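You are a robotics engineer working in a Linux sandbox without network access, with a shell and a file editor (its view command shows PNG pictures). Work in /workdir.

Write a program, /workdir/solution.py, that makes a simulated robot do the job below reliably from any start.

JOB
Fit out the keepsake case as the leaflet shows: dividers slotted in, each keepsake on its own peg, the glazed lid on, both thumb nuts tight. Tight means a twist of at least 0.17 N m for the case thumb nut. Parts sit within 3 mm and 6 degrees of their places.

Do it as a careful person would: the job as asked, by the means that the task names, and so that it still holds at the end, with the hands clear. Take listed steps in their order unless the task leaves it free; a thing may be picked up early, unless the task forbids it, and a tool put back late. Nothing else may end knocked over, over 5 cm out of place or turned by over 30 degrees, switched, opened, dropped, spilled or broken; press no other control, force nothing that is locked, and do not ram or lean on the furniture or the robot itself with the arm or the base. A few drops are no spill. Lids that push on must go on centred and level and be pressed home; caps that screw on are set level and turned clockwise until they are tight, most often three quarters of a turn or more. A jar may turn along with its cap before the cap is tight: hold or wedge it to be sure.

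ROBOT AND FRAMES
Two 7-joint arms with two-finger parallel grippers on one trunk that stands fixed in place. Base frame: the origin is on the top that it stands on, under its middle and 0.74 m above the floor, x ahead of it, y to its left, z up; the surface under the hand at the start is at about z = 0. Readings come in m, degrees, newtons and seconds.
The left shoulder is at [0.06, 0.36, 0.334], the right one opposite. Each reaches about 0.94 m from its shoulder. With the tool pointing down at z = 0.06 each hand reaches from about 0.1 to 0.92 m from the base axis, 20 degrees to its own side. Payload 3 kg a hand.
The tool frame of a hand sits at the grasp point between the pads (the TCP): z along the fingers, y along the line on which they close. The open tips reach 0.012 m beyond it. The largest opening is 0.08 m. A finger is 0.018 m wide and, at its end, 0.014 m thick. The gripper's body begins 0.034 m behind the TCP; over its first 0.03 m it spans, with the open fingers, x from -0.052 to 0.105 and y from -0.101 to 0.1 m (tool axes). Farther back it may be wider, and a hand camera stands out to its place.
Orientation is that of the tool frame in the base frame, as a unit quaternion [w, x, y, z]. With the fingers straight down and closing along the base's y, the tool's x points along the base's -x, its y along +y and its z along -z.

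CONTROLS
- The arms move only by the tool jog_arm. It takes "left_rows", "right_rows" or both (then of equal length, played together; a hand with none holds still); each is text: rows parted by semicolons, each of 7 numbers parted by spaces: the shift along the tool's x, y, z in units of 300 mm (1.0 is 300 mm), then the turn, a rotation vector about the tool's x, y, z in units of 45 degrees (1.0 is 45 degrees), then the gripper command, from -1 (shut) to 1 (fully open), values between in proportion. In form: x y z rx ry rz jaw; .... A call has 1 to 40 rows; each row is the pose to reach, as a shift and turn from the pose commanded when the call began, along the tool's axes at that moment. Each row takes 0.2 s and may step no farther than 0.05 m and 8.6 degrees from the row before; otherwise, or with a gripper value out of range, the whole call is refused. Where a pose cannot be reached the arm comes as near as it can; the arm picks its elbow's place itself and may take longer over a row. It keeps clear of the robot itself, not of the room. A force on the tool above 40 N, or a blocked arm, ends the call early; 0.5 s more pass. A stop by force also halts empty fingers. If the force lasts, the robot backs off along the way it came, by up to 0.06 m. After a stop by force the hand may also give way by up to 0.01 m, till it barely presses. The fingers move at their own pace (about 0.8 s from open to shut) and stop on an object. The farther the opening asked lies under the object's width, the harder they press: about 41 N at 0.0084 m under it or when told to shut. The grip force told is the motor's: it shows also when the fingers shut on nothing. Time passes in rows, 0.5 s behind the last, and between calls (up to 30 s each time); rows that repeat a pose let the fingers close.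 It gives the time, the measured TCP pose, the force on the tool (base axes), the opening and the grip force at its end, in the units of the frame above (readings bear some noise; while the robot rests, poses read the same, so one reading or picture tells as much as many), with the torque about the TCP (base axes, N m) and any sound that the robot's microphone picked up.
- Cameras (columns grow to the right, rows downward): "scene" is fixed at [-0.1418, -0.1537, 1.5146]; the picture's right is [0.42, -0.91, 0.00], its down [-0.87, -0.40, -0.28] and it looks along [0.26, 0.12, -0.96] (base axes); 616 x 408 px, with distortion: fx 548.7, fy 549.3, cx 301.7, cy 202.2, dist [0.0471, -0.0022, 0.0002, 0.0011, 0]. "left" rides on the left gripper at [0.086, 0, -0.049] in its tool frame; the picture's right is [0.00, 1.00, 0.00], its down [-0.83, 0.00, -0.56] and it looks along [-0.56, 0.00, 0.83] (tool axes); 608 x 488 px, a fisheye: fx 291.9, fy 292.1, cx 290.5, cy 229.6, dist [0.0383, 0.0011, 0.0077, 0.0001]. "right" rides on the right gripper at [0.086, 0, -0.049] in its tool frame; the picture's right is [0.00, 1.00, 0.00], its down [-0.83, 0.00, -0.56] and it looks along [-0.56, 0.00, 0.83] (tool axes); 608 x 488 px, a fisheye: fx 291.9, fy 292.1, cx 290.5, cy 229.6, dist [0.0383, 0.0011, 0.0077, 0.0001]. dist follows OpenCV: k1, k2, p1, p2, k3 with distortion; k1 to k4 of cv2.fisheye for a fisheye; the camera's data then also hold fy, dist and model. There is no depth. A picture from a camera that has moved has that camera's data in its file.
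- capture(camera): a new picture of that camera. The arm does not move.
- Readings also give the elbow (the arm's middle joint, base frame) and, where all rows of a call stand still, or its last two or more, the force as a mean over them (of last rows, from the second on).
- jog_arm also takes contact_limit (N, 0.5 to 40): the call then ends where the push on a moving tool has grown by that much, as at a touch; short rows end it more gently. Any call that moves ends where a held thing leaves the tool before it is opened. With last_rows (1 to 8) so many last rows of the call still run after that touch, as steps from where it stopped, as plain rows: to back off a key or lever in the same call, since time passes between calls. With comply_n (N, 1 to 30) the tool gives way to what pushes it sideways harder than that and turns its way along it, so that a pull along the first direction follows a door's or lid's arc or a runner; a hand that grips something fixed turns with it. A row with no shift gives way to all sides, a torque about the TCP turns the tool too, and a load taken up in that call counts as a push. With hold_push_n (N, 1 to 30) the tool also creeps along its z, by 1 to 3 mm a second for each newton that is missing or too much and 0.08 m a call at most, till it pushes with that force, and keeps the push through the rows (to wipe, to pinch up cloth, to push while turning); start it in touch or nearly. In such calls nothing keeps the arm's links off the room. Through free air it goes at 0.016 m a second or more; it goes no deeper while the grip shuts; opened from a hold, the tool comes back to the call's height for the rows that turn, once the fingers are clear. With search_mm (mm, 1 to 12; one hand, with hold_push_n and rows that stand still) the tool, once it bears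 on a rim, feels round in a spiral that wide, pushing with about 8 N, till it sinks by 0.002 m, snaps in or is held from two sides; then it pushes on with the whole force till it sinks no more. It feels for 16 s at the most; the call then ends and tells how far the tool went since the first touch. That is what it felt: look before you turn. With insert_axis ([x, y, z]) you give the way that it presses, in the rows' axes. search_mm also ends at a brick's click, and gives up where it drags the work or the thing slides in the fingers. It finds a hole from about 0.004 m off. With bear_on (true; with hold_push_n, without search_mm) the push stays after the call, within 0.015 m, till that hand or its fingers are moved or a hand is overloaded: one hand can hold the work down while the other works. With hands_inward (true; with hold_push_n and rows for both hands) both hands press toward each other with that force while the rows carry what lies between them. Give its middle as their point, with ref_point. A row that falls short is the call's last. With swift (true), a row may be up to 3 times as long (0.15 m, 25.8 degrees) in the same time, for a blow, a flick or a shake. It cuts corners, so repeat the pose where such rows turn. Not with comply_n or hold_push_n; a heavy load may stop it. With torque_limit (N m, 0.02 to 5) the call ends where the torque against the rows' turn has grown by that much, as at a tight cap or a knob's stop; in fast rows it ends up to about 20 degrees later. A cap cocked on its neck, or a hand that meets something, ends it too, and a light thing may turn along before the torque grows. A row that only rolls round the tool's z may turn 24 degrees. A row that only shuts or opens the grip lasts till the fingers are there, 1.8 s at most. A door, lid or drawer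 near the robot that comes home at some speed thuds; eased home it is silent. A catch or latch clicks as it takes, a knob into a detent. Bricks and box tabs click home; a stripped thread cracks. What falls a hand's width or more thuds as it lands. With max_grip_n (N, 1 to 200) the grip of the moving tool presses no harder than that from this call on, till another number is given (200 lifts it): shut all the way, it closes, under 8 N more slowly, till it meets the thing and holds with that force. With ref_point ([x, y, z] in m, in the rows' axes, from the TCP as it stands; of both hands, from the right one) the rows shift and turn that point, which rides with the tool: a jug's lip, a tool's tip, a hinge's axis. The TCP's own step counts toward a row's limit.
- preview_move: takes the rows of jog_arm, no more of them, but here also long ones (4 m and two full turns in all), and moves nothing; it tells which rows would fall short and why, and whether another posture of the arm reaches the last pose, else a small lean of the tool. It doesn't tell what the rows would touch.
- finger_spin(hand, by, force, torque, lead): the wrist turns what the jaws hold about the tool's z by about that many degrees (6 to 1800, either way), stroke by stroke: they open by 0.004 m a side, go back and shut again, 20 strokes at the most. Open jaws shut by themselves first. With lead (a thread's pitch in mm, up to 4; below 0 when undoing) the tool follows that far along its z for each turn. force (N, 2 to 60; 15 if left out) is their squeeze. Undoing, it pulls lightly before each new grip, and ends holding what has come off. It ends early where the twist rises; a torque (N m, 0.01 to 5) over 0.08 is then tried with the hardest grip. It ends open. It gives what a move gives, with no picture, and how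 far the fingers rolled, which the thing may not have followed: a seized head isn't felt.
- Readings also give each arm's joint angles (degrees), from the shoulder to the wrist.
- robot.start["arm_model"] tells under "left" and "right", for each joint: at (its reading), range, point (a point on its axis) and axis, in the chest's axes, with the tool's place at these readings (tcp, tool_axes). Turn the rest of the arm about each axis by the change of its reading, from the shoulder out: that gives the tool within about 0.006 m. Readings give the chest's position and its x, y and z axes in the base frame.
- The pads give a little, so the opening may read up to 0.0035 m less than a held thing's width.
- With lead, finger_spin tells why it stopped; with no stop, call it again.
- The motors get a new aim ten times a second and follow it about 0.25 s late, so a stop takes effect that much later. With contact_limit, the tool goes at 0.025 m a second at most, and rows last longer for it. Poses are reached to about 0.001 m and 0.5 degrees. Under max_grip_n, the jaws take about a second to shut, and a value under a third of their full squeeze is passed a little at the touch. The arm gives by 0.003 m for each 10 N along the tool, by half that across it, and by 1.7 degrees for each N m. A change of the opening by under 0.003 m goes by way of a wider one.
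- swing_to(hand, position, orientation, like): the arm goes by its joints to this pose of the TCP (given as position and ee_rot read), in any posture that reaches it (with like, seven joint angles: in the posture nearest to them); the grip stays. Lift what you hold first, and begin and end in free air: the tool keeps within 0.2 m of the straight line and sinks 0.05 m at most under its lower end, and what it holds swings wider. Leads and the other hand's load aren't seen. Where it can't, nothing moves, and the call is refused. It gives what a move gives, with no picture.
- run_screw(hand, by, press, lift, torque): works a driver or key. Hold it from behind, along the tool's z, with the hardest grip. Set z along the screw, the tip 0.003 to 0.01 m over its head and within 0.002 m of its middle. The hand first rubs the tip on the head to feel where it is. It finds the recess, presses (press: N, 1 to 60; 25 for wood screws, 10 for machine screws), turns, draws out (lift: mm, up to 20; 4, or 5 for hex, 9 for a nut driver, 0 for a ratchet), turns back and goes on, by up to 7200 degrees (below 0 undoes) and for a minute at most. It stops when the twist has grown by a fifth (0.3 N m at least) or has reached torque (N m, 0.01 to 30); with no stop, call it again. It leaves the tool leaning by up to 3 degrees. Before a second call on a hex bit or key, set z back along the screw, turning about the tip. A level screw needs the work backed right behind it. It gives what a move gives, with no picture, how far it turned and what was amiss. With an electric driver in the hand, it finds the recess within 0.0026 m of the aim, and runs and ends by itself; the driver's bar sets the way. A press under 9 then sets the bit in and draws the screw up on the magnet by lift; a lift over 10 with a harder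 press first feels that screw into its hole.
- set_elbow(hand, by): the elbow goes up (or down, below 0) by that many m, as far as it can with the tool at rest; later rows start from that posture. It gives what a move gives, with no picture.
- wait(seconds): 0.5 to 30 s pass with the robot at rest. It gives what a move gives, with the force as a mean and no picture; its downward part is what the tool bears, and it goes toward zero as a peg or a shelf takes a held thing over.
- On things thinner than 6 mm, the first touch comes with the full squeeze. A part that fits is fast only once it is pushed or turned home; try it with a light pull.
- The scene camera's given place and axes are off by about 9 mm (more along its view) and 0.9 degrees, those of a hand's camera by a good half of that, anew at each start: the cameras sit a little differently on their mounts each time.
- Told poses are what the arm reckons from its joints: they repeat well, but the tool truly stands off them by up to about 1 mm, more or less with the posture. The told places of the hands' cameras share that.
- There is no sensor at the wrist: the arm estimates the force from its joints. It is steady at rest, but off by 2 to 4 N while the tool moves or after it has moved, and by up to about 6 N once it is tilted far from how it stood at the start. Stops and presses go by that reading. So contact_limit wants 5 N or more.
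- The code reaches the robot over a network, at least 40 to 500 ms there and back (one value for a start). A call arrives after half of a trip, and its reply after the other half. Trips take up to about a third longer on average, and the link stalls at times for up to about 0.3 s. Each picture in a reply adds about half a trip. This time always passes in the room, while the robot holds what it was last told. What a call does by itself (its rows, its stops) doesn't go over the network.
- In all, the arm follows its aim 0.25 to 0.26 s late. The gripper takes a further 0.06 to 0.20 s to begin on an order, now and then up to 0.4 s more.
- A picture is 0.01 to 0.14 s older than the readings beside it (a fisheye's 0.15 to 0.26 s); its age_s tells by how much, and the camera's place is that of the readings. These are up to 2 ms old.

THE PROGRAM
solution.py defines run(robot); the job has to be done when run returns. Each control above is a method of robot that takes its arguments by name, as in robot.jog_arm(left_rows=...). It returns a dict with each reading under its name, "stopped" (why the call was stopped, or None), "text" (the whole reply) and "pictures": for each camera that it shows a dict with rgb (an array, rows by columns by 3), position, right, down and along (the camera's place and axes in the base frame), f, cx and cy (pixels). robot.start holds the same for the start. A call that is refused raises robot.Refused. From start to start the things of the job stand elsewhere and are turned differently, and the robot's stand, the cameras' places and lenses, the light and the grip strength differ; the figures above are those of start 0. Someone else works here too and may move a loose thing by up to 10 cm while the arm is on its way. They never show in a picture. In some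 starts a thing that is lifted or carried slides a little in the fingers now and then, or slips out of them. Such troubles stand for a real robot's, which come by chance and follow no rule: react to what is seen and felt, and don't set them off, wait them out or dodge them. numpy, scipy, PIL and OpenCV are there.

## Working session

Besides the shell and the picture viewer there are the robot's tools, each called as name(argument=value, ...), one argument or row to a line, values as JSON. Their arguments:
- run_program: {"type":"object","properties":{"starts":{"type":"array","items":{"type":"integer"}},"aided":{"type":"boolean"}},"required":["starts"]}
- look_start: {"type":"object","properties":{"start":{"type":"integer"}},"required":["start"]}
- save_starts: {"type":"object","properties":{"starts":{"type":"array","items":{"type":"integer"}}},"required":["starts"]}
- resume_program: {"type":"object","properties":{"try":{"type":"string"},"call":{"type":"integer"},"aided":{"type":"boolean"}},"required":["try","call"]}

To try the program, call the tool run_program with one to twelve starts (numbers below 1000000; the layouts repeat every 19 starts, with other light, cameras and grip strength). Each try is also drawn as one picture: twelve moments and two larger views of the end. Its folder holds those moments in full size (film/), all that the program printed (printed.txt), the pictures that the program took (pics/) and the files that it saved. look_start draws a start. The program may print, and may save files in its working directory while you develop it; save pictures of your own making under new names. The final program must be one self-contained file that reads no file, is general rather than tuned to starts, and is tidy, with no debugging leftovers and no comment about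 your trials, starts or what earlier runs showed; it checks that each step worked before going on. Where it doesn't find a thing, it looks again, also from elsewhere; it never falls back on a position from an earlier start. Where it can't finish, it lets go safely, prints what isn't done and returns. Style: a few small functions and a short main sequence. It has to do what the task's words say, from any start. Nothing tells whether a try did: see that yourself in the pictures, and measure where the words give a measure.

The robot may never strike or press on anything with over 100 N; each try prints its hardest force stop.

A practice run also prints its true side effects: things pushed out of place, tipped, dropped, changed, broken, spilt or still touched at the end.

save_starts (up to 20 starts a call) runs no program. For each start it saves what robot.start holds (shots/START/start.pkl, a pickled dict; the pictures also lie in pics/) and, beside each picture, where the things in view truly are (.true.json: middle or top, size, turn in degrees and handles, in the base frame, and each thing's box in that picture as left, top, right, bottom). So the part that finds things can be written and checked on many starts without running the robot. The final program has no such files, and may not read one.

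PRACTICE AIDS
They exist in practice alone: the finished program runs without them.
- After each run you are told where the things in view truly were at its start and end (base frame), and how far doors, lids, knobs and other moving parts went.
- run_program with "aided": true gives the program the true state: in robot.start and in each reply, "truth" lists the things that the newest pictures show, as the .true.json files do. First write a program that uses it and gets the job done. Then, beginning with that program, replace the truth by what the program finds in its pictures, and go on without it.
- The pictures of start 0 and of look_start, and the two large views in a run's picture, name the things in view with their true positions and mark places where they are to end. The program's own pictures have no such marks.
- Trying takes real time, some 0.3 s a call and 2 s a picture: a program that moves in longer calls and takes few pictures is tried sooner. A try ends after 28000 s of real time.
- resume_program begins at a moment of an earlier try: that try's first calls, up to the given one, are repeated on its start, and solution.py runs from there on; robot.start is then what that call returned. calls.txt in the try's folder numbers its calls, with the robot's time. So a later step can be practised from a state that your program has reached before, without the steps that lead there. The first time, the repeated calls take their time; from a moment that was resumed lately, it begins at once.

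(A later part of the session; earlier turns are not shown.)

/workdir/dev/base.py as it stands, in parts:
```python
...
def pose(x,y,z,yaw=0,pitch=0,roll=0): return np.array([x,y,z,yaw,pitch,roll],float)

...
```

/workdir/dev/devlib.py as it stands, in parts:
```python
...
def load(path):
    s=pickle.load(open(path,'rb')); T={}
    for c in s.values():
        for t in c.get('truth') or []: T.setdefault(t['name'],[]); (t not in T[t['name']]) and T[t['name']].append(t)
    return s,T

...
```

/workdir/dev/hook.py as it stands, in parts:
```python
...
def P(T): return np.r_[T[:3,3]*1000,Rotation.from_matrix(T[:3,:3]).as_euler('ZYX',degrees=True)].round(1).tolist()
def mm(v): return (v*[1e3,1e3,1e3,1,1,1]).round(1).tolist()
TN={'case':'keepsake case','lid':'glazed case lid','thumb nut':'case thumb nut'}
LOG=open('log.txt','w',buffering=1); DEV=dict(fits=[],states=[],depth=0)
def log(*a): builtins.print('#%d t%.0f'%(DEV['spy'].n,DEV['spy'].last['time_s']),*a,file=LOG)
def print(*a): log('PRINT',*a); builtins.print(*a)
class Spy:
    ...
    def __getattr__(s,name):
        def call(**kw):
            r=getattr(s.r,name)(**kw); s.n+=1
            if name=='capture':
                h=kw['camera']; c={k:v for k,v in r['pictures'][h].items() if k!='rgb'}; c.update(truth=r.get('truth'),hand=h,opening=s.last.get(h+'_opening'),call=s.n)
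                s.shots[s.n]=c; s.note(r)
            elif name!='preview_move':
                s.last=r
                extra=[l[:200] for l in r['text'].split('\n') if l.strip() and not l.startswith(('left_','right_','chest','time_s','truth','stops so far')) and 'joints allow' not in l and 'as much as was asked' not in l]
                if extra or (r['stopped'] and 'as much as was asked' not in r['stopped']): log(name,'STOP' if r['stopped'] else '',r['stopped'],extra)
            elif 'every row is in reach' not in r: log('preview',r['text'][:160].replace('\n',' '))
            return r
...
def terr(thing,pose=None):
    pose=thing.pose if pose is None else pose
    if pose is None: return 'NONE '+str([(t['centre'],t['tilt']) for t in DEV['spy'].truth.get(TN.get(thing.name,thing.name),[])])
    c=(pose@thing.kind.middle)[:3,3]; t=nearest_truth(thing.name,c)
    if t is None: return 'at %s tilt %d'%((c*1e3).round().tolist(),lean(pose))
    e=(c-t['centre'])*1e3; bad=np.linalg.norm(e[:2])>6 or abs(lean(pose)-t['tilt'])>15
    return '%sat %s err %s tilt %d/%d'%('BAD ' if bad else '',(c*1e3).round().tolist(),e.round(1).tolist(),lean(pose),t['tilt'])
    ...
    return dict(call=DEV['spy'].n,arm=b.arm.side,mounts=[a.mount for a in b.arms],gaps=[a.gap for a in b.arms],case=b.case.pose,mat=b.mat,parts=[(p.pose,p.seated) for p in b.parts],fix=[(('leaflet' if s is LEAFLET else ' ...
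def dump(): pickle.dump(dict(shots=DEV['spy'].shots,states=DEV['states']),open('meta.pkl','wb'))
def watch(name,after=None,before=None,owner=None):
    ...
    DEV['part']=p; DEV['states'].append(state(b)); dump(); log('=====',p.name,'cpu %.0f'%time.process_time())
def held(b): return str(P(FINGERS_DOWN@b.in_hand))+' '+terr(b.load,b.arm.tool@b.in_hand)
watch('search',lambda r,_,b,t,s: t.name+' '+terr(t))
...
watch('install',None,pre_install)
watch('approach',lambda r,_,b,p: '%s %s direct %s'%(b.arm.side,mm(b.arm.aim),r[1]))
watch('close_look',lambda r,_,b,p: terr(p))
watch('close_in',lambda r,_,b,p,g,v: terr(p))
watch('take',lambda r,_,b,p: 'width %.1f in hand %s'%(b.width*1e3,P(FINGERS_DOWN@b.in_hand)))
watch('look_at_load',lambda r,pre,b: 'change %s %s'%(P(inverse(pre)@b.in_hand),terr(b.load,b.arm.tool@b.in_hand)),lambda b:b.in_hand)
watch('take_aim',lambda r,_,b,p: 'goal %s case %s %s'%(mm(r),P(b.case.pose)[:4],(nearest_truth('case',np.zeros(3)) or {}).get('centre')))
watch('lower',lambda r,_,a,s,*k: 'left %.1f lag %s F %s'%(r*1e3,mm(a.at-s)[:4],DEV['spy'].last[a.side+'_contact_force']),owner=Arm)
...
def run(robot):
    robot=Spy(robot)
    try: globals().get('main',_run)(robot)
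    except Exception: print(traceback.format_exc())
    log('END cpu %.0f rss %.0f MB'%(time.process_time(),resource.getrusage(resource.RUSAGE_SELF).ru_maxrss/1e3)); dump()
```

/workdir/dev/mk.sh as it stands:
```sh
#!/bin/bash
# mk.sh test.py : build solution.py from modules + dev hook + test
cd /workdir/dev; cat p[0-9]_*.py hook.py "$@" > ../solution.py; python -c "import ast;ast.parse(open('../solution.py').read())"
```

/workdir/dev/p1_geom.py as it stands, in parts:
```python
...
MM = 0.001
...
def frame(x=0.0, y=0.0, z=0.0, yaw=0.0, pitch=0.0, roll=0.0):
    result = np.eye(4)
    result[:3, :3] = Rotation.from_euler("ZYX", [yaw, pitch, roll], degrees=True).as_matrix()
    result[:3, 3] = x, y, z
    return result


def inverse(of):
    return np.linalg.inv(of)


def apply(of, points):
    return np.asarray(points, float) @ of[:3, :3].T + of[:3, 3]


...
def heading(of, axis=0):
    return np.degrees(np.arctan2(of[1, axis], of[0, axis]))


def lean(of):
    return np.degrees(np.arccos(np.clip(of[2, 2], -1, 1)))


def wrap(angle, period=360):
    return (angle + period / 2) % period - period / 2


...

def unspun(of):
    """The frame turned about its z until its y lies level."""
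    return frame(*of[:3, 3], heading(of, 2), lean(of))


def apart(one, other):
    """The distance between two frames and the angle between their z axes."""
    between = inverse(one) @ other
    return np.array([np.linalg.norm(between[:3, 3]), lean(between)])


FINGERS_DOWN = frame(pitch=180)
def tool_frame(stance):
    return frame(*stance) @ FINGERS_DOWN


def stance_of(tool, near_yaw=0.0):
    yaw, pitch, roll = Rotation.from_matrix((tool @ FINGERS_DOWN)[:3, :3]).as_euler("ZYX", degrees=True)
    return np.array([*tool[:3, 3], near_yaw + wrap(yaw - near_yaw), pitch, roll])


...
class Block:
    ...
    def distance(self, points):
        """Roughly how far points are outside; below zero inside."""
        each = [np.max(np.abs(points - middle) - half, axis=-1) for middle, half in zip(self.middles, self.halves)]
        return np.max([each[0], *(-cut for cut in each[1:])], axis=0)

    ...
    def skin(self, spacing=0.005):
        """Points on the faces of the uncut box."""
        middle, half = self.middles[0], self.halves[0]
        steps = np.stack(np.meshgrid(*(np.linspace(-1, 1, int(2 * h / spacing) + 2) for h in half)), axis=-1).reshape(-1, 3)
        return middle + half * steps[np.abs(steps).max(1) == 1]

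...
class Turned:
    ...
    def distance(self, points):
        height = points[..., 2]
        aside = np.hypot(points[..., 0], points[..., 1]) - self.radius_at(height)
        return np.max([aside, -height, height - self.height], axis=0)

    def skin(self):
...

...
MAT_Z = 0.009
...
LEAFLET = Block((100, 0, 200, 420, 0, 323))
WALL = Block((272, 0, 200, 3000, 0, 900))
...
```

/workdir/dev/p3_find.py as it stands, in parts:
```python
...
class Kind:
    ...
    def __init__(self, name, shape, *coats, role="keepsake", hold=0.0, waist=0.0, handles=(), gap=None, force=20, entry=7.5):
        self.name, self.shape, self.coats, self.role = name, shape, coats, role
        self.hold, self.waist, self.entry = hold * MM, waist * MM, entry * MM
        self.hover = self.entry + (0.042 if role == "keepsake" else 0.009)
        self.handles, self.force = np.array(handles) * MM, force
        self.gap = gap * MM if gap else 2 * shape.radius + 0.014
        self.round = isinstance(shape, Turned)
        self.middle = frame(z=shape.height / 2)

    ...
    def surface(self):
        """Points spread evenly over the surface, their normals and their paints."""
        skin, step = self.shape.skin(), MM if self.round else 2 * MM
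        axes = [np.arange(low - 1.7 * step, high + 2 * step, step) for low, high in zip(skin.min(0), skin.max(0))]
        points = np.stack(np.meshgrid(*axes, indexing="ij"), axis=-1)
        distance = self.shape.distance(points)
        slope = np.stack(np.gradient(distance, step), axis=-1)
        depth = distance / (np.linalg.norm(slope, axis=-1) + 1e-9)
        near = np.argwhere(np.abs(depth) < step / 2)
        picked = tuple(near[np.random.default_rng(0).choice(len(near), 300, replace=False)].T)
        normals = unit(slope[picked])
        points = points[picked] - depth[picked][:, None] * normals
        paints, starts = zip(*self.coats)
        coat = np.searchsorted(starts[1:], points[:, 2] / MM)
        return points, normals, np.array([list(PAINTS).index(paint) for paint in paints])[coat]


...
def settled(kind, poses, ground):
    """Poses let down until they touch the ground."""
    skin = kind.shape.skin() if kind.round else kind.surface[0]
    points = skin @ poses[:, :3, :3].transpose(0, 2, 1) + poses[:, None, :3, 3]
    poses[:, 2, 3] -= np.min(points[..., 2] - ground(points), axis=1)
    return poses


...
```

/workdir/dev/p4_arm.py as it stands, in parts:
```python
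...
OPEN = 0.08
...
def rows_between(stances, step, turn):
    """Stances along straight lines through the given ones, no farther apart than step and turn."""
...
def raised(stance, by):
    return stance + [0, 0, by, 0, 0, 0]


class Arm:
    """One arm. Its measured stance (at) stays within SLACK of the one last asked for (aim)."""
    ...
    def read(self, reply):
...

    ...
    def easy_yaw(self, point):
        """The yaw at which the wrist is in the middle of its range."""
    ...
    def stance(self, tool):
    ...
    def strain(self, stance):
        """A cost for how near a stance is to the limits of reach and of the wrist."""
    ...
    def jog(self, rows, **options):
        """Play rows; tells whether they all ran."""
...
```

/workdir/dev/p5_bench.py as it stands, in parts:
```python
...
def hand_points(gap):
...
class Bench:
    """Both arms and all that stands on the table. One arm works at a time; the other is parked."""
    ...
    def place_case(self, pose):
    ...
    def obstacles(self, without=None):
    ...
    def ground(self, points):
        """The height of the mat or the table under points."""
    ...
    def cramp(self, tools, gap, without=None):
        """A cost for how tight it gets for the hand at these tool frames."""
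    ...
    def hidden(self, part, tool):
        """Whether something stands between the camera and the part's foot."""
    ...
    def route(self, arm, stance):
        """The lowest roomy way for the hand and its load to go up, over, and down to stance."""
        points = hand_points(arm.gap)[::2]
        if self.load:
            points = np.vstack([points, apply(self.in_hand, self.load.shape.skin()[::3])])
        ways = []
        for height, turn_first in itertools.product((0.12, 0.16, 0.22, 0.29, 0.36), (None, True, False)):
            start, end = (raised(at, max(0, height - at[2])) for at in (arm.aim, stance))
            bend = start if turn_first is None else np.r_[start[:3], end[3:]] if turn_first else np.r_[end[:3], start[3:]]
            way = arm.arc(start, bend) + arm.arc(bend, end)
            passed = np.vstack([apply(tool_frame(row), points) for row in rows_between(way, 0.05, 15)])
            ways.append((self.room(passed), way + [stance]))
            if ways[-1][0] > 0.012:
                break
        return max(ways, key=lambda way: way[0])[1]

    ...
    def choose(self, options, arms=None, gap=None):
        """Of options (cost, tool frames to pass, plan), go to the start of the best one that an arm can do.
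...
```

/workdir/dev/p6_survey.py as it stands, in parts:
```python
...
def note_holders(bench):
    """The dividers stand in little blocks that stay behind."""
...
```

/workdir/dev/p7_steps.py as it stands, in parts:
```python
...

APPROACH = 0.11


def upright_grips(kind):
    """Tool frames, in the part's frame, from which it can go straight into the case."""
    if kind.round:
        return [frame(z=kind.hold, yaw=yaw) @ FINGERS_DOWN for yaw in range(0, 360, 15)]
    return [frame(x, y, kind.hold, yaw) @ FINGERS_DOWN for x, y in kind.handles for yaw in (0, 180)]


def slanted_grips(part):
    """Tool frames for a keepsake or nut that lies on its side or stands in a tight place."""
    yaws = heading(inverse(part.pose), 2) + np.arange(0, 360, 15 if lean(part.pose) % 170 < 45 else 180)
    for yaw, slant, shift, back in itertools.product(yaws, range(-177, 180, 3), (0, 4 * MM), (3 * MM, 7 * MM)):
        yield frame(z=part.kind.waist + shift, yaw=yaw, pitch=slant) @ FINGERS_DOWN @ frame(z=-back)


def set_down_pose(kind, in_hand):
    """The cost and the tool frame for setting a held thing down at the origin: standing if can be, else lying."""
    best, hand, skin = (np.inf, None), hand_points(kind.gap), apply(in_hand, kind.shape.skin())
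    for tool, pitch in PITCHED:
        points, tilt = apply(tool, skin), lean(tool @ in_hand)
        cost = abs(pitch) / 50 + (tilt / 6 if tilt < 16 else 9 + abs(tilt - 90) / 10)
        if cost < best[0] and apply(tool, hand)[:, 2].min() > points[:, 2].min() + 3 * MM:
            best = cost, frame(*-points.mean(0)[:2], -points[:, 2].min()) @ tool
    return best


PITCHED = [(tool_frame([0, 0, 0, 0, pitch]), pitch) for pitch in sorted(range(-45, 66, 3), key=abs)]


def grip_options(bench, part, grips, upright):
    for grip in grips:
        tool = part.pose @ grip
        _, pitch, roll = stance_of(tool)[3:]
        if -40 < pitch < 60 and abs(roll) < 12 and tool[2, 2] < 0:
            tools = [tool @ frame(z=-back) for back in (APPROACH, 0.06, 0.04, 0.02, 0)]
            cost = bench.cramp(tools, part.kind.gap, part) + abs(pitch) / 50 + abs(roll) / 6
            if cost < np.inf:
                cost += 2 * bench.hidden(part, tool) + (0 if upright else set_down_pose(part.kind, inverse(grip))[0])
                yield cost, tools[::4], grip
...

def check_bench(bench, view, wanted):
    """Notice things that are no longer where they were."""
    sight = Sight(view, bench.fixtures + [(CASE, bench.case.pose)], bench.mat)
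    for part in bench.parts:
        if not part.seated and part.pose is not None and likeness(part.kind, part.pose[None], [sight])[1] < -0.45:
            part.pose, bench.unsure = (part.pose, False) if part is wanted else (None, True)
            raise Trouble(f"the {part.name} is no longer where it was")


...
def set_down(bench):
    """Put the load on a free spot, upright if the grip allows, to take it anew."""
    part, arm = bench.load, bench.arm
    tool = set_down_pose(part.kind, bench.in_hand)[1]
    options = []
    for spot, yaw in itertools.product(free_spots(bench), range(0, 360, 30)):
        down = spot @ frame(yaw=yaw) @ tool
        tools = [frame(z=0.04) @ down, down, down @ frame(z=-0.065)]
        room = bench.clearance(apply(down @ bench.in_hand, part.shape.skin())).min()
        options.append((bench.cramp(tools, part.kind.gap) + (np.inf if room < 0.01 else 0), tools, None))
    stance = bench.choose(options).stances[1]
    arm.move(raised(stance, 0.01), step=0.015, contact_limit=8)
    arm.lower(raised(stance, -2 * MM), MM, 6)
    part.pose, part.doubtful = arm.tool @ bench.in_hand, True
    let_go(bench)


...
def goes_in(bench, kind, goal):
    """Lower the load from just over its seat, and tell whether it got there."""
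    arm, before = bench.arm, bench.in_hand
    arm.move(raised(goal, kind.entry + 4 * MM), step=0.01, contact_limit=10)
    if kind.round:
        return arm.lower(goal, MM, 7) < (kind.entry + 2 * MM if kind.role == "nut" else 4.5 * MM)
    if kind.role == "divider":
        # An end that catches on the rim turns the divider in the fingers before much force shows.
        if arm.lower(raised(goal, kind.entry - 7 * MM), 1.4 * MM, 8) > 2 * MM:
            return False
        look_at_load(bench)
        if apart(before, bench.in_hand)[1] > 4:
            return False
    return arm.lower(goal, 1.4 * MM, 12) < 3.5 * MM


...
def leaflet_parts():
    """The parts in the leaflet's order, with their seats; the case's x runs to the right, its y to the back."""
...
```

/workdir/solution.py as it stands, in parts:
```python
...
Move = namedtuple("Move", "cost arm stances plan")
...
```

```bash
cd /workdir; ls shots shots/4 shots/4/pics; python - <<E
import json
d=json.load(open('shots/4/pics/000_scene.true.json')) if __import__('os').path.exists('shots/4/pics/000_scene.true.json') else None
print(type(d))
for t in (d if isinstance(d,list) else d.get('things',d)): print(t)
E
ls runs | tail -30
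```

```text
shots:
0
1
10
11
12
13
14
15
16
17
18
2
3
4
5
6
7
8
9

shots/4:
pics
start.pkl

shots/4/pics:
000_left.json
000_left.png
000_left.true.json
000_right.json
000_right.png
000_right.true.json
000_scene.json
000_scene.png
000_scene.true.json
<class 'dict'>
{'name': 'keepsake case', 'centre': [0.4, 0.118, 0.046], 'size': [0.288, 0.148, 0.073], 'yaw': -90.0, 'tilt': 0, 'foot_top_z': [0.009, 0.082], 'box': [198, 107, 349, 238]}
{'name': 'long divider', 'centre': [0.282, 0.117, 0.022], 'size': [0.249, 0.004, 0.026], 'yaw': -90.0, 'tilt': 0, 'foot_top_z': [0.009, 0.035], 'box': [193, 181, 290, 250]}
{'name': 'short divider', 'centre': [0.235, 0.197, 0.022], 'size': [0.125, 0.004, 0.026], 'yaw': -90.0, 'tilt': 0, 'foot_top_z': [0.009, 0.035], 'box': [172, 193, 221, 230]}
{'name': 'short divider', 'centre': [0.236, 0.037, 0.022], 'size': [0.125, 0.004, 0.026], 'yaw': -90.0, 'tilt': 0, 'foot_top_z': [0.009, 0.035], 'box': [233, 235, 283, 273]}
{'name': 'short divider', 'centre': [0.19, 0.117, 0.022], 'size': [0.125, 0.004, 0.026], 'yaw': -90.0, 'tilt': 0, 'foot_top_z': [0.009, 0.035], 'box': [189, 231, 239, 269]}
{'name': 'urchin shell', 'centre': [0.288, -0.12, 0.02], 'size': [0.03, 0.03, 0.022], 'yaw': -24.0, 'tilt': 0, 'foot_top_z': [0.009, 0.031], 'box': [328, 269, 342, 284]}
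{'name': 'pine cone', 'centre': [0.226, -0.246, 0.019], 'size': [0.026, 0.026, 0.037], 'yaw': 101.0, 'tilt': 0, 'foot_top_z': [0.0, 0.037], 'box': [364, 332, 378, 347]}
{'name': 'thread reel', 'centre': [0.609, -0.151, 0.016], 'size': [0.026, 0.026, 0.032], 'yaw': -86.0, 'tilt': 0, 'foot_top_z': [0.0, 0.032], 'box': [421, 159, 435, 175]}
{'name': 'table bell', 'centre': [0.267, -0.19, 0.027], 'size': [0.028, 0.028, 0.036], 'yaw': -67.0, 'tilt': 0, 'foot_top_z': [0.009, 0.045], 'box': [351, 299, 365, 313]}
{'name': 'bottle cork', 'centre': [0.497, -0.197, 0.027], 'size': [0.027, 0.027, 0.035], 'yaw': 5.0, 'tilt': 0, 'foot_top_z': [0.009, 0.044], 'box': [414, 209, 429, 224]}
{'name': 'chess pawn', 'centre': [0.126, -0.012, 0.01], 'size': [0.026, 0.026, 0.038], 'yaw': 109.0, 'tilt': 99, 'foot_top_z': [-0.01, 0.03], 'box': [237, 301, 255, 322]}
{'name': 'toy lighthouse', 'centre': [0.29, -0.268, 0.011], 'size': [0.024, 0.024, 0.038], 'yaw': 178.0, 'tilt': 92, 'foot_top_z': [-0.005, 0.027], 'box': [386, 308, 405, 325]}
{'name': 'painted egg', 'centre': [0.378, -0.262, 0.017], 'size': [0.026, 0.026, 0.035], 'yaw': -126.0, 'tilt': 0, 'foot_top_z': [0.0, 0.035], 'box': [411, 274, 425, 288]}
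{'name': 'glazed case lid', 'centre': [0.288, 0.401, 0.017], 'size': [0.288, 0.148, 0.016], 'yaw': -167.0, 'tilt': 0, 'foot_top_z': [0.009, 0.025], 'box': [76, 79, 199, 214]}
{'name': 'case thumb nut', 'centre': [0.089, 0.159, 0.005], 'size': [0.025, 0.025, 0.01], 'yaw': -177.0, 'tilt': 0, 'foot_top_z': [0.0, 0.01], 'box': [161, 273, 175, 286]}
{'name': 'case thumb nut', 'centre': [0.091, -0.114, 0.005], 'size': [0.025, 0.025, 0.01], 'yaw': 21.0, 'tilt': 0, 'foot_top_z': [0.0, 0.01], 'box': [270, 351, 283, 365]}
002_start0
003_start0
004_start0
005_start16
006_start0
007_start1
007_start4
008_start0
009_start0
010_start0
011_start0
012_start0
013_start0
014_start0
015_start0
016_start0
017_start0
017_start4
017_start6
018_start0
019_start0
020_start0
```

```bash
cd /workdir/dev; cat > h1.py <<'E'
from devlib import *
from f2 import Fake
TN={'case':'keepsake case','lid':'glazed case lid','thumb nut':'case thumb nut'}
def layout(n):
    d=json.load(open(f'../shots/{n}/pics/000_scene.true.json')); ts=d if isinstance(d,list) else d['things']
    T={}
    for t in ts: T.setdefault(t['name'],[]).append(t)
    b=Bench(Fake,leaflet_parts()); c=T['keepsake case'][0]
    b.place_case(frame(*c['centre'][:2],MAT_Z,wrap(c['yaw']+90,180)-90))
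    ld=T['long divider'][0]['centre']; b.mat=frame(ld[0]+.058,ld[1])
    behind=b.mat@frame(.1855); b.fixtures.append((LEAFLET,behind@frame(z=.005,pitch=30))); b.walls.append((WALL,behind))
    for p in b.parts:
        l=T.get(TN.get(p.name,p.name))
        if not l: print('missing',n,p.name); continue
        t=l.pop(0); p.truth=t
        p.pose=frame(*t['centre'],t['yaw'],t['tilt'])@inverse(p.kind.middle)
        p.pose=settled(p.kind,p.pose[None],b.ground)[0]
    note_holders(b)
    return b
def best(b,options,arms):
    moves=[]
    for (cost,tools,plan),(arm,extra) in itertools.product(options,arms.items()):
        st=[arm.stance(t) for t in tools]; strain=max(arm.strain(s) for s in st)
        moves.append(Move(cost+extra+strain,arm,st,plan))
    moves=sorted((m for m in moves if m.cost<50),key=lambda m:m.cost)
    return moves
def plan(b,p):
    seat=b.case.pose@p.seat
    far={arm:min(8,arm.strain(np.r_[seat[:3,3],arm.easy_yaw(seat[:3,3]),0,0])) for arm in b.arms}
    m=best(b,grip_options(b,p,upright_grips(p.kind),True),far)
    if m: return 'direct' if far[m[0].arm]<8 else 'handover',m
    if p.kind.round:
        m=best(b,grip_options(b,p,slanted_grips(p),False),dict.fromkeys(b.arms,0))
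        if m: return 'slant',m
    return 'NONE',[]
if __name__=='__main__':
  for n in map(int,sys.argv[1:]):
    b=layout(n)
    for p in b.parts:
        if p.pose is None: continue
        t0=time.time(); how,m=plan(b,p)
        if how!='direct' or m[0].cost>3.0:
            print(n,p.name,(p.pose[:2,3]*1e3).round(),'tilt %d'%lean(p.pose),how,len(m),*(['%.1f'%m[0].cost,m[0].arm.side,(m[0].stances[1]*[1e3,1e3,1e3,1,1,1]).round(), 'tilt after %d'%lean(set_down_pose(p.kind,inverse(m[0].plan))[1]@inverse(m[0].plan)) if how=='slant' else ''] if m else []),'%.1fs'%(time.time()-t0))
        p.seated=True; b.place_case(b.case.pose)
E
(python h1.py 0 1 2 3 4 5 6 7 8 9 > /tmp/h1a.txt 2>&1 &  python h1.py 10 11 12 13 14 15 16 17 18 > /tmp/h1b.txt 2>&1; wait); cat /tmp/h1a.txt /tmp/h1b.txt
```

```text
/workdir/dev/h1.py:22: UserWarning: Gimbal lock detected. Setting third angle to zero since it is not possible to uniquely determine all angles.
  for (cost,tools,plan),(arm,extra) in itertools.product(options,arms.items()):
1 pine cone [ 238. -162.] tilt 103 NONE 0 0.6s
1 table bell [601. -55.] tilt 0 direct 4 3.2 right [601. -55.  33.  53.  -0.   0.]  0.7s
missing 2 thumb nut
2 chess pawn [ 420. -267.] tilt 99 NONE 0 0.4s
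4 thread reel [ 609. -151.] tilt 0 slant 191 1.5 right [ 607. -153.   34.   49.  -27.    0.] tilt after 0 75.2s
4 chess pawn [132. -30.] tilt 99 slant 26 10.9 left [125. -10.  16. -71.  33.   0.] tilt after 90 1.9s
4 toy lighthouse [ 309. -269.] tilt 91 slant 150 5.6 left [ 281. -268.   14.   -2.  -14.   -0.] tilt after 15 3.4s
4 lid [288. 401.] tilt 0 direct 4 4.0 right [303. 337.  27. 193.   0.   0.]  0.1s
5 thumb nut [159.  96.] tilt 23 slant 59 3.5 left [163.  93.  21.  -9.   8.   6.] tilt after 5 2.7s
6 chess pawn [580. -30.] tilt 0 slant 256 1.7 right [580. -33.  35.  81. -27.  -0.] tilt after 0 64.2s
6 painted egg [ 74. -38.] tilt 0 slant 658 1.6 right [ 77. -38.  24. 172. -30.   0.] tilt after 0 64.3s
6 thumb nut [111. 243.] tilt 0 slant 34 1.4 right [112. 242.  16. 111. -12.  -0.] tilt after 3 13.6s
7 thread reel [130. -11.] tilt 89 NONE 0 4.2s
7 thumb nut [ 90. 213.] tilt 0 direct 3 3.7 right [ 90. 213.  16. 119.  -0.   0.]  0.5s
8 thread reel [ 288. -333.] tilt 89 slant 194 9.6 left [ 260. -328.   20. -190.    3.   -0.] tilt after 90 4.5s
8 toy lighthouse [ 552. -273.] tilt 92 NONE 0 0.3s
9 bottle cork [152. -16.] tilt 82 slant 27 5.9 right [146. -40.  22.  77.  -4.  -0.] tilt after 15 0.7s
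/workdir/dev/h1.py:22: UserWarning: Gimbal lock detected. Setting third angle to zero since it is not possible to uniquely determine all angles.
  for (cost,tools,plan),(arm,extra) in itertools.product(options,arms.items()):
10 thumb nut [158. 212.] tilt 0 direct 2 3.7 right [158. 212.  16. 184.  -0.   0.]  0.1s
13 thumb nut [103. 249.] tilt 0 slant 22 2.4 right [104. 247.  16. 118. -18.   0.] tilt after 6 16.6s
15 pine cone [ 187. -312.] tilt 103 slant 20 6.4 right [ 215. -320.   16.  -15.   52.    0.] tilt after 15 1.0s
missing 16 thumb nut
missing 17 thumb nut
17 toy lighthouse [549. -69.] tilt 92 NONE 0 0.4s
```

```bash
cd /workdir/dev; python - <<'E' 2>&1 | grep -v -i -e gimbal -e "for (cost"
from h1 import *
for n,name in ((1,'pine cone'),(2,'chess pawn'),(7,'thread reel'),(8,'toy lighthouse'),(17,'toy lighthouse')):
    b=layout(n)
    for p in b.parts:
        if p.name==name: break
        p.seated=True; b.place_case(b.case.pose)
    print(n,name,P(p.pose),p.truth, 'mat',P(b.mat))
    near=sorted((np.linalg.norm((q.pose-p.pose)[:2,3]),q.name) for q in b.parts if q.pose is not None and q is not p)[:2]; print(near)
    k=0
    for grip in slanted_grips(p):
        tool=p.pose@grip; _,pitch,roll=stance_of(tool)[3:]
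        if -40<pitch<60 and abs(roll)<12 and tool[2,2]<0:
            k+=1
            if k%24==2:
                pts=apply(tool,hand_points(p.kind.gap))
                each=[(round(1e3*shape.distance(apply(inverse(pose),pts)).min(),1),i) for i,(shape,pose) in enumerate(b.obstacles(p)+b.walls)]
                print('  ',(stance_of(tool)*[1e3,1e3,1e3,1,1,1]).round(),'ground %.1f'%(1e3*(pts[:,2]-b.ground(pts)).min()),sorted(each)[:2],'strain',[round(a.strain(a.stance(tool)),1) for a in b.arms],'down %.1f'%set_down_pose(p.kind,inverse(grip))[0])
E
```

```text
1 pine cone [ 238.02 -161.74   16.85  176.     77.    180.  ] {'name': 'pine cone', 'centre': [0.256, -0.163, 0.011], 'size': [0.026, 0.026, 0.037], 'yaw': -4.0, 'tilt': 103, 'foot_top_z': [-0.008, 0.03], 'box': [379, 360, 396, 380]} mat [347. 215.   0.   0.   0.   0.]
[(np.float64(0.08292975346939814), 'thumb nut'), (np.float64(0.1598042906340672), 'bottle cork')]
   [ 262. -163.   18.  176.  -37.    0.] ground -7.9 [(np.float64(14.1), 21), (np.float64(26.1), 27)] strain [np.float64(0.2), np.float64(0.4)] down 2.6
   [ 260. -163.   19.  176.  -19.    0.] ground -4.3 [(np.float64(17.4), 21), (np.float64(27.3), 27)] strain [np.float64(0.2), np.float64(0.4)] down 9.1
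   [ 258. -163.   19.  176.   -1.    0.] ground -1.8 [(np.float64(27.1), 27), (np.float64(31.2), 21)] strain [np.float64(0.2), np.float64(1.5)] down 9.2
   [ 255. -163.   19.  176.   17.    0.] ground -4.1 [(np.float64(27.0), 27), (np.float64(56.6), 21)] strain [np.float64(0.2), np.float64(2.7)] down 9.6
   [ 253. -163.   18.  176.   35.    0.] ground -5.9 [(np.float64(18.3), 27), (np.float64(57.3), 2)] strain [np.float64(0.2), inf] down 10.0
   [ 252. -163.   17.  176.   53.    0.] ground -6.8 [(np.float64(13.9), 27), (np.float64(57.0), 2)] strain [np.float64(0.2), inf] down 13.0
   [ 254. -163.   18.   -4.  -29.   -0.] ground -5.4 [(np.float64(21.9), 27), (np.float64(57.5), 2)] strain [np.float64(1.0), inf] down 10.8
   [ 256. -163.   19.   -4.  -11.   -0.] ground -3.3 [(np.float64(27.1), 27), (np.float64(61.2), 19)] strain [np.float64(1.0), np.float64(2.5)] down 9.5
   [ 258. -163.   19.   -4.    7.   -0.] ground -2.7 [(np.float64(27.4), 27), (np.float64(47.9), 19)] strain [np.float64(1.0), np.float64(1.2)] down 9.1
   [ 260. -163.   19.   -4.   25.   -0.] ground -5.0 [(np.float64(26.8), 27), (np.float64(38.2), 19)] strain [np.float64(1.0), np.float64(0.5)] down 9.2
   [ 262. -163.   17.   -4.   43.   -0.] ground -6.4 [(np.float64(12.8), 21), (np.float64(26.2), 27)] strain [np.float64(1.0), np.float64(0.5)] down 9.6
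missing 2 thumb nut
2 chess pawn [ 420.23 -267.     13.76  180.     81.    180.  ] {'name': 'chess pawn', 'centre': [0.439, -0.267, 0.01], 'size': [0.026, 0.026, 0.038], 'yaw': 0.0, 'tilt': 99, 'foot_top_z': [-0.01, 0.03], 'box': [369, 309, 390, 333]} mat [347. 115.   0.   0.   0.   0.]
[(np.float64(0.1468487971702984), 'toy lighthouse'), (np.float64(0.16993966115486467), 'painted egg')]
   [ 449. -267.   15. -180.  -39.    0.] ground -14.0 [(np.float64(23.6), 27), (np.float64(49.9), 23)] strain [np.float64(3.7), np.float64(1.5)] down 1.2
   [ 447. -267.   16. -180.  -21.    0.] ground -7.0 [(np.float64(44.7), 23), (np.float64(71.0), 3)] strain [np.float64(2.6), np.float64(1.5)] down 3.8
   [ 445. -267.   17. -180.   -3.    0.] ground -4.6 [(np.float64(44.3), 23), (np.float64(80.9), 3)] strain [np.float64(1.5), np.float64(1.5)] down 9.1
   [ 443. -267.   17. -180.   15.    0.] ground -6.3 [(np.float64(44.3), 23), (np.float64(86.2), 24)] strain [np.float64(0.5), np.float64(1.5)] down 9.5
   [ 441. -267.   16. -180.   33.    0.] ground -8.2 [(np.float64(41.7), 23), (np.float64(59.1), 24)] strain [np.float64(0.2), np.float64(2.6)] down 9.8
   [ 439. -267.   14. -180.   51.    0.] ground -9.3 [(np.float64(37.7), 24), (np.float64(41.4), 23)] strain [np.float64(0.2), inf] down 12.8
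   [ 441. -267.   16.    0.  -33.   -0.] ground -8.2 [(np.float64(41.7), 23), (np.float64(59.1), 24)] strain [np.float64(0.8), np.float64(1.2)] down 11.8
   [ 443. -267.   17.    0.  -15.   -0.] ground -6.3 [(np.float64(44.3), 23), (np.float64(83.0), 24)] strain [np.float64(1.0), np.float64(0.1)] down 9.5
   [ 445. -267.   17.    0.    3.   -0.] ground -4.6 [(np.float64(44.3), 23), (np.float64(80.9), 3)] strain [np.float64(2.0), np.float64(0.1)] down 9.1
   [ 447. -267.   16.    0.   21.   -0.] ground -7.0 [(np.float64(44.7), 23), (np.float64(71.0), 3)] strain [np.float64(3.2), np.float64(0.1)] down 9.2
   [ 449. -267.   15.    0.   39.   -0.] ground -8.7 [(np.float64(23.6), 27), (np.float64(49.9), 23)] strain [np.float64(4.2), np.float64(0.1)] down 9.6
   [ 451. -267.   14.   -0.   57.   -0.] ground -9.4 [(np.float64(-27.9), 27), (np.float64(51.8), 23)] strain [inf, np.float64(0.1)] down 1.7
7 thread reel [ 130.05  -11.29   13.   -101.     90.      0.  ] {'name': 'thread reel', 'centre': [0.127, -0.027, 0.013], 'size': [0.026, 0.026, 0.032], 'yaw': -101.0, 'tilt': 90, 'foot_top_z': [-0.003, 0.028], 'box': [316, 301, 334, 317]} mat [347. 215.   0.   0.   0.   0.]
[(np.float64(0.10116127765997837), 'chess pawn'), (np.float64(0.102417727955254), 'thumb nut')]
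   [125. -39.  18.  79. -39.  -0.] ground -10.9 [(np.float64(-4.2), 26), (np.float64(4.5), 0)] strain [inf, inf] down 1.0
   [125. -37.  20.  79. -21.   0.] ground 5.1 [(np.float64(-12.6), 0), (np.float64(14.2), 26)] strain [inf, np.float64(2.0)] down 2.7
   [125. -35.  20.  79.  -3.  -0.] ground 7.5 [(np.float64(-12.9), 0), (np.float64(44.9), 26)] strain [inf, np.float64(0.0)] down 9.1
   [126. -33.  20.  79.  15.  -0.] ground 5.8 [(np.float64(-12.8), 0), (np.float64(42.0), 22)] strain [inf, np.float64(0.0)] down 9.3
   [126. -31.  19.  79.  33.  -0.] ground 3.9 [(np.float64(-12.1), 0), (np.float64(22.9), 22)] strain [inf, np.float64(0.0)] down 9.7
   [127. -30.  17.  79.  51.  -0.] ground 2.9 [(np.float64(-9.4), 0), (np.float64(3.4), 22)] strain [inf, np.float64(0.0)] down 10.3
   [ 126.  -31.   19. -101.  -30.    0.] ground 4.2 [(np.float64(-12.6), 0), (np.float64(25.7), 22)] strain [np.float64(0.6), np.float64(2.3)] down 9.6
   [ 126.  -33.   20. -101.  -12.    0.] ground 6.2 [(np.float64(-12.8), 0), (np.float64(45.2), 22)] strain [np.float64(0.0), np.float64(2.3)] down 9.2
   [ 125.  -36.   20. -101.    6.    0.] ground 7.1 [(np.float64(-12.8), 0), (np.float64(46.4), 21)] strain [np.float64(0.0), np.float64(2.6)] down 9.1
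   [ 125.  -38.   19. -101.   24.    0.] ground 4.8 [(np.float64(-9.7), 0), (np.float64(28.6), 21)] strain [np.float64(0.0), np.float64(4.6)] down 9.5
   [ 125.  -39.   18. -101.   42.    0.] ground 3.3 [(np.float64(6.6), 0), (np.float64(6.8), 26)] strain [np.float64(0.0), inf] down 2.7
   [ 124.  -41.   17. -101.   60.    0.] ground -6.0 [(np.float64(-33.6), 2), (np.float64(-8.0), 21)] strain [np.float64(0.0), inf] down 0.6
8 toy lighthouse [ 552.01 -272.96   12.29  -93.     88.    180.  ] {'name': 'toy lighthouse', 'centre': [0.553, -0.254, 0.011], 'size': [0.024, 0.024, 0.038], 'yaw': 87.0, 'tilt': 92, 'foot_top_z': [-0.006, 0.028], 'box': [308, 71, 324, 88]} mat [347.  65.   0.   0.   0.   0.]
[(np.float64(0.13171354282029393), 'thumb nut'), (np.float64(0.1873623317047934), 'painted egg')]
   [ 553. -246.   17.  -93.  -38.    0.] ground -10.6 [(np.float64(-31.3), 3), (np.float64(15.6), 27)] strain [np.float64(0.0), np.float64(3.6)] down 1.1
   [ 553. -248.   18.  -93.  -20.    0.] ground -5.3 [(np.float64(-17.6), 3), (np.float64(25.9), 27)] strain [np.float64(0.9), np.float64(3.5)] down 3.2
   [ 553. -250.   18.  -93.   -2.    0.] ground -2.8 [(np.float64(-1.0), 3), (np.float64(32.9), 27)] strain [np.float64(2.4), np.float64(3.5)] down 9.0
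   [ 553. -252.   18.  -93.   16.    0.] ground -4.8 [(np.float64(21.8), 3), (np.float64(33.7), 27)] strain [inf, np.float64(3.5)] down 9.4
   [ 553. -254.   17.  -93.   34.    0.] ground -6.7 [(np.float64(38.6), 27), (np.float64(50.9), 28)] strain [inf, np.float64(3.5)] down 10.1
   [ 553. -256.   16.  -93.   52.    0.] ground -7.7 [(np.float64(50.7), 27), (np.float64(51.6), 28)] strain [inf, np.float64(3.5)] down 12.7
   [ 553. -253.   18.   87.  -28.   -0.] ground -6.2 [(np.float64(35.7), 27), (np.float64(50.6), 28)] strain [inf, np.float64(0.0)] down 9.6
   [ 553. -251.   18.   87.  -10.    0.] ground -4.0 [(np.float64(33.5), 27), (np.float64(49.7), 28)] strain [inf, np.float64(0.0)] down 9.2
   [ 553. -249.   18.   87.    8.   -0.] ground -3.7 [(np.float64(27.8), 3), (np.float64(31.0), 27)] strain [inf, np.float64(0.0)] down 9.1
   [ 553. -247.   18.   87.   26.   -0.] ground -5.9 [(np.float64(-7.5), 3), (np.float64(22.8), 27)] strain [inf, np.float64(0.0)] down 9.5
   [ 553. -245.   17.   87.   44.   -0.] ground -7.4 [(np.float64(-30.4), 3), (np.float64(11.6), 27)] strain [inf, np.float64(0.0)] down 2.7
missing 17 thumb nut
17 toy lighthouse [ 548.68  -69.06   12.29   94.     88.   -180.  ] {'name': 'toy lighthouse', 'centre': [0.55, -0.088, 0.011], 'size': [0.024, 0.024, 0.038], 'yaw': -86.0, 'tilt': 92, 'foot_top_z': [-0.006, 0.028], 'box': [436, 205, 448, 218]} mat [347. 215.   0.   0.   0.   0.]
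[(np.float64(0.22079888099791134), 'table bell'), (np.float64(0.26340388795160413), 'short divider')]
   [551. -96.  17.  94. -38.   0.] ground -10.6 [(np.float64(47.4), 27), (np.float64(84.6), 3)] strain [inf, np.float64(0.0)] down 1.1
   [550. -94.  18.  94. -20.   0.] ground -5.3 [(np.float64(49.3), 27), (np.float64(64.9), 3)] strain [inf, np.float64(0.0)] down 3.2
   [550. -92.  18.  94.  -2.   0.] ground -2.8 [(np.float64(42.2), 3), (np.float64(51.6), 27)] strain [inf, np.float64(0.0)] down 9.0
   [550. -90.  18.  94.  16.   0.] ground -4.8 [(np.float64(3.8), 3), (np.float64(52.9), 27)] strain [inf, np.float64(0.0)] down 9.4
   [550. -88.  17.  94.  34.   0.] ground -6.7 [(np.float64(-14.8), 3), (np.float64(43.7), 13)] strain [inf, np.float64(0.0)] down 10.1
   [550. -86.  16.  94.  52.   0.] ground -7.7 [(np.float64(-30.8), 3), (np.float64(9.1), 13)] strain [inf, np.float64(0.0)] down 12.7
   [550. -89.  18. -86. -28.  -0.] ground -6.2 [(np.float64(-17.6), 3), (np.float64(41.4), 13)] strain [np.float64(0.0), inf] down 9.6
   [550. -91.  18. -86. -10.  -0.] ground -4.0 [(np.float64(-2.4), 3), (np.float64(42.8), 13)] strain [np.float64(0.0), inf] down 9.2
   [550. -93.  18. -86.   8.  -0.] ground -3.7 [(np.float64(11.9), 3), (np.float64(50.8), 27)] strain [np.float64(0.0), inf] down 9.1
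   [550. -95.  18. -86.  26.  -0.] ground -5.9 [(np.float64(28.7), 3), (np.float64(48.6), 27)] strain [np.float64(1.2), inf] down 9.5
   [551. -97.  17. -86.  44.  -0.] ground -7.4 [(np.float64(46.9), 27), (np.float64(59.8), 3)] strain [np.float64(2.5), inf] down 2.7
```

```bash
cd /workdir/dev; python - <<'E'
import re
s=open('p7_steps.py').read()
a=s.index('APPROACH = 0.11'); b=s.index('def check_bench')
new='''APPROACH = 0.11
PITCHES = np.arange(-45, 66, 3)
PITCHED = np.array([tool_frame([0, 0, 0, 0, pitch]) for pitch in PITCHES])
TIP_DEPTHS = np.min(PITCHED[:, 2, :3] @ hand_points(OPEN).T, axis=1)


def set_down_pose(kind, in_hand):
    """The cost and the tool frame for setting a held thing down at the origin: standing if can be, else lying."""
    poses = PITCHED @ in_hand
    tilts = np.degrees(np.arccos(np.clip(poses[:, 2, 2], -1, 1)))
    depths = np.min(poses[:, 2, :3] @ kind.skin.T, axis=1) + poses[:, 2, 3]
    costs = abs(PITCHES) / 50 + np.where(tilts < 16, tilts / 6, 9 + abs(tilts - 90) / 10) + 20 * (TIP_DEPTHS < depths + 3 * MM)
    best = np.argmin(costs)
    return costs[best], frame(*-(poses[best] @ kind.middle)[:2, 3], -depths[best]) @ PITCHED[best]


def upright_grips(kind):
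    """Costs and tool frames, in the part's frame, from which it can go straight into the case."""
    handles, yaws = ([(0, 0)], range(0, 360, 15)) if kind.round else (kind.handles, (0, 180))
    return [(0, frame(x, y, kind.hold, yaw) @ FINGERS_DOWN) for x, y in handles for yaw in yaws]


def slanted_grips(part):
    """The same for a keepsake or nut that lies on its side or stands in a tight place, and has to be set down first."""
    turns = (0, -10, 10, 170, 180, 190) if 45 < lean(part.pose) < 135 else range(0, 360, 15)
    for turn in turns:
        across = frame(yaw=heading(inverse(part.pose), 2) + turn)
        plumb = np.degrees(np.arctan2(*(part.pose @ across)[2, [0, 2]]))
        for pitch, shift, back in itertools.product(range(-39, 60, 3), (0, 4, -5), (3, 7, 9)):
            grip = across @ frame(z=part.kind.waist + shift * MM, pitch=plumb + pitch) @ FINGERS_DOWN @ frame(z=-back * MM)
            yield set_down_pose(part.kind, inverse(grip))[0] + (back / 8) ** 4 + abs(shift) / 20, grip


def grip_options(bench, part, grips):
    """Those of the grips that leave the hand room, the easiest first."""
    ranked = []
    for cost, grip in grips:
        stances = [arm.stance(part.pose @ grip) for arm in bench.arms]
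        pitch, roll = stances[0][4:]
        cost += abs(pitch) / 50 + abs(roll) / 6
        if -40 < pitch < 60 and abs(roll) < 16:
            ranked.append((cost + min(map(Arm.strain, bench.arms, stances)), cost, grip))
    for _, cost, grip in sorted((each for each in ranked if each[0] < 30), key=lambda each: each[0]):
        tools = [part.pose @ grip @ frame(z=-back) for back in (APPROACH, 0.06, 0.04, 0.02, 0)]
        if bench.cramp(tools[-1:], part.kind.gap, part) < np.inf:
            yield cost + bench.cramp(tools, part.kind.gap, part) + 2 * bench.hidden(part, tools[-1]), tools[::4], grip


def approach(bench, part):
    """Bring a hand to a short way from the part. Returns its grip, and whether that lets it put the part in."""
    seat = bench.case.pose @ part.seat
    far = {arm: min(8, arm.strain(np.r_[seat[:3, 3], arm.easy_yaw(seat[:3, 3]), 0, 0])) for arm in bench.arms}
    try:
        move = bench.choose(grip_options(bench, part, upright_grips(part.kind)), far, part.kind.gap)
        return move.plan, far[move.arm] < 8
    except Trouble:
        if not part.kind.round:
            raise
    options = itertools.islice(grip_options(bench, part, slanted_grips(part)), 150)
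    return bench.choose(options, dict.fromkeys(bench.arms, 0), part.kind.gap).plan, False


'''
s=s[:a]+new+s[b:]
s=s.replace("part.shape.skin()","part.kind.skin")
open('p7_steps.py','w').write(s)
s=open('p3_find.py').read()
s=s.replace("self.gap = gap * MM if gap else 2 * shape.radius + 0.014","self.gap = gap * MM if gap else 2 * shape.radius + 0.01")
s=s.replace("self.middle = frame(z=shape.height / 2)","self.middle, self.skin = frame(z=shape.height / 2), shape.skin()")
s=s.replace("skin, step = self.shape.skin(), MM if self.round else 2 * MM","step = MM if self.round else 2 * MM").replace("zip(skin.min(0), skin.max(0))","zip(self.skin.min(0), self.skin.max(0))")
s=s.replace("kind.shape.skin()","kind.skin")
open('p3_find.py','w').write(s)
s=open('p5_bench.py').read()
s=s.replace("self.load.shape.skin()[::3]","self.load.kind.skin[::3]")
open('p5_bench.py','w').write(s)
s=open('p1_geom.py').read()
a=s.index('def unspun'); b=s.index('def apart')
s=s[:a]+s[b:]
open('p1_geom.py','w').write(s)
s=open('h1.py').read()
s=s.replace("upright_grips(p.kind),True)","upright_grips(p.kind))").replace("grip_options(b,p,slanted_grips(p),False)","itertools.islice(grip_options(b,p,slanted_grips(p)),150)")
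open('h1.py','w').write(s)
E
(python h1.py 1 2 4 5 6 > /tmp/h1a.txt 2>&1 &  python h1.py 7 8 9 13 15 17 > /tmp/h1b.txt 2>&1; wait); cat /tmp/h1a.txt /tmp/h1b.txt
```

```text
1 pine cone [ 238. -162.] tilt 103 slant 232 11.4 left [ 253. -163.   22. -184.    0.    0.] tilt after 91 5.0s
1 table bell [601. -55.] tilt 0 direct 4 3.2 right [601. -55.  33.  53.  -0.   0.]  0.2s
missing 2 thumb nut
2 chess pawn [ 420. -267.] tilt 99 slant 270 5.6 right [ 448. -267.   16.  180.  -27.    0.] tilt after 9 4.4s
4 thread reel [ 609. -151.] tilt 0 slant 276 1.8 right [ 608. -152.   27.   49.  -33.    0.] tilt after 0 31.2s
4 chess pawn [132. -30.] tilt 99 slant 129 11.4 left [125. -10.  16. -71.  33.   0.] tilt after 90 5.2s
4 toy lighthouse [ 309. -269.] tilt 91 slant 190 7.0 left [ 280. -268.   18.   -2.  -15.   -0.] tilt after 14 4.7s
4 lid [288. 401.] tilt 0 direct 4 4.0 right [303. 337.  27. 193.   0.   0.]  0.0s
5 thumb nut [159.  96.] tilt 23 slant 213 3.2 left [164.  94.  23. -24.   9.   0.] tilt after 0 6.8s
6 chess pawn [580. -30.] tilt 0 slant 204 1.9 right [580. -31.  28.  96. -30.   0.] tilt after 0 20.1s
6 painted egg [ 74. -38.] tilt 0 slant 236 1.9 right [ 75. -38.  21. 172. -27.  -0.] tilt after 0 14.5s
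6 thumb nut [111. 243.] tilt 0 slant 118 2.2 right [112. 242.  16. 111. -12.   0.] tilt after 2 12.5s
/workdir/dev/p7_steps.py:42: UserWarning: Gimbal lock detected. Setting third angle to zero since it is not possible to uniquely determine all angles.
  stances = [arm.stance(part.pose @ grip) for arm in bench.arms]
7 thread reel [130. -11.] tilt 89 slant 1 16.3 left [ 125.  -43.   21. -107.   29.  -12.] tilt after 89 5.5s
7 thumb nut [ 90. 213.] tilt 0 direct 3 3.7 right [ 90. 213.  16. 119.  -0.   0.]  0.2s
8 thread reel [ 288. -333.] tilt 89 slant 145 7.2 left [ 263. -327.   20.   -7.  -15.  -10.] tilt after 12 5.2s
8 toy lighthouse [ 552. -273.] tilt 92 slant 151 9.2 right [ 553. -250.   14.   87.    0.   -0.] tilt after 89 4.9s
9 bottle cork [152. -16.] tilt 82 slant 154 6.9 right [145. -44.  23.  77.  -6.  -0.] tilt after 13 5.9s
13 thumb nut [103. 249.] tilt 0 slant 69 3.1 right [104. 247.  16. 118. -18.   0.] tilt after 6 11.9s
15 pine cone [ 187. -312.] tilt 103 slant 167 7.5 right [ 212. -319.   18.  -15.   54.    0.] tilt after 13 5.2s
missing 17 thumb nut
17 toy lighthouse [549. -69.] tilt 92 slant 65 7.3 right [552. -95.  20.  91. -18.  10.] tilt after 11 3.4s
```

```bash
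cd /workdir/dev; python - <<'E'
s=open('p7_steps.py').read()
s=s.replace('''    arm.move(raised(goal, kind.entry + 4 * MM), step=0.01, contact_limit=10)
    if kind.round:''','''    if not arm.jog(rows_between([arm.aim, raised(goal, kind.entry + 4 * MM)], 0.01, 8), contact_limit=10):
        return False
    if kind.round:''')
open('p7_steps.py','w').write(s)
s=open('hook.py').read()
s=s.replace("watch('close_look',lambda r,_,b,p: terr(p))\n","watch('look_closer',lambda r,_,b,p: terr(p)+' doubtful %s'%p.doubtful)\n")
s=s.replace("watch('close_in',lambda r,_,b,p,g,v: terr(p))","watch('close_in',lambda r,_,b,p,g: terr(p))\nwatch('goes_in',lambda r,_,*a: 'MISS' if not r else None)")
s=s.replace("def print(*a): log('PRINT',*a); builtins.print(*a)","""class Abort(BaseException): pass
def print(*a):
    log('PRINT',*a); builtins.print(*a); DEV['prints']=DEV.get('prints',0)+1
    if DEV['prints']==10: raise Abort()""")
s=s.replace("            r=getattr(s.r,name)(**kw); s.n+=1\n","            if s.last['time_s']>2600: raise Abort()\n            r=getattr(s.r,name)(**kw); s.n+=1\n")
s=s.replace("    except Exception: print(traceback.format_exc())","    except Abort: builtins.print('DEV ABORT')\n    except Exception: builtins.print(traceback.format_exc()); log(traceback.format_exc())")
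s=s.replace("def dump(): pickle.dump(dict(shots=DEV['spy'].shots,states=DEV['states']),open('meta.pkl','wb'))","def dump(): pickle.dump(dict(shots=DEV['spy'].shots,states=DEV['states'],loads=DEV['loads']),open('meta.pkl','wb'))")
s=s.replace("DEV=dict(fits=[],states=[],depth=0)","DEV=dict(fits=[],states=[],loads=[],depth=0)")
s=s.replace(",lambda b:b.in_hand)\n",",pre_load)\n")
s=s.replace("def held(b):","def pre_load(b):\n    DEV['loads'].append((DEV['spy'].n+2,b.load.name,b.in_hand)); return b.in_hand\ndef held(b):")
s=s.replace("'%s %s direct %s'%(b.arm.side,mm(b.arm.aim),r[1])","'%s %s direct %s'%(b.arm.side,mm(b.arm.stance(p.pose@r[0])),r[1])")
open('hook.py','w').write(s)
E
./mk.sh; cat pr.sh
```

```text
#!/bin/bash
d=${1:-$(ls -d /workdir/runs/* | tail -1)}; [ -d "$d" ] || d=/workdir/runs/$1
sed "s/np.float64//g; s/'size': [^]]*\], //g; s/'name': //g; s/  */ /g" $d/printed.txt | cut -c1-${2:-230}
```

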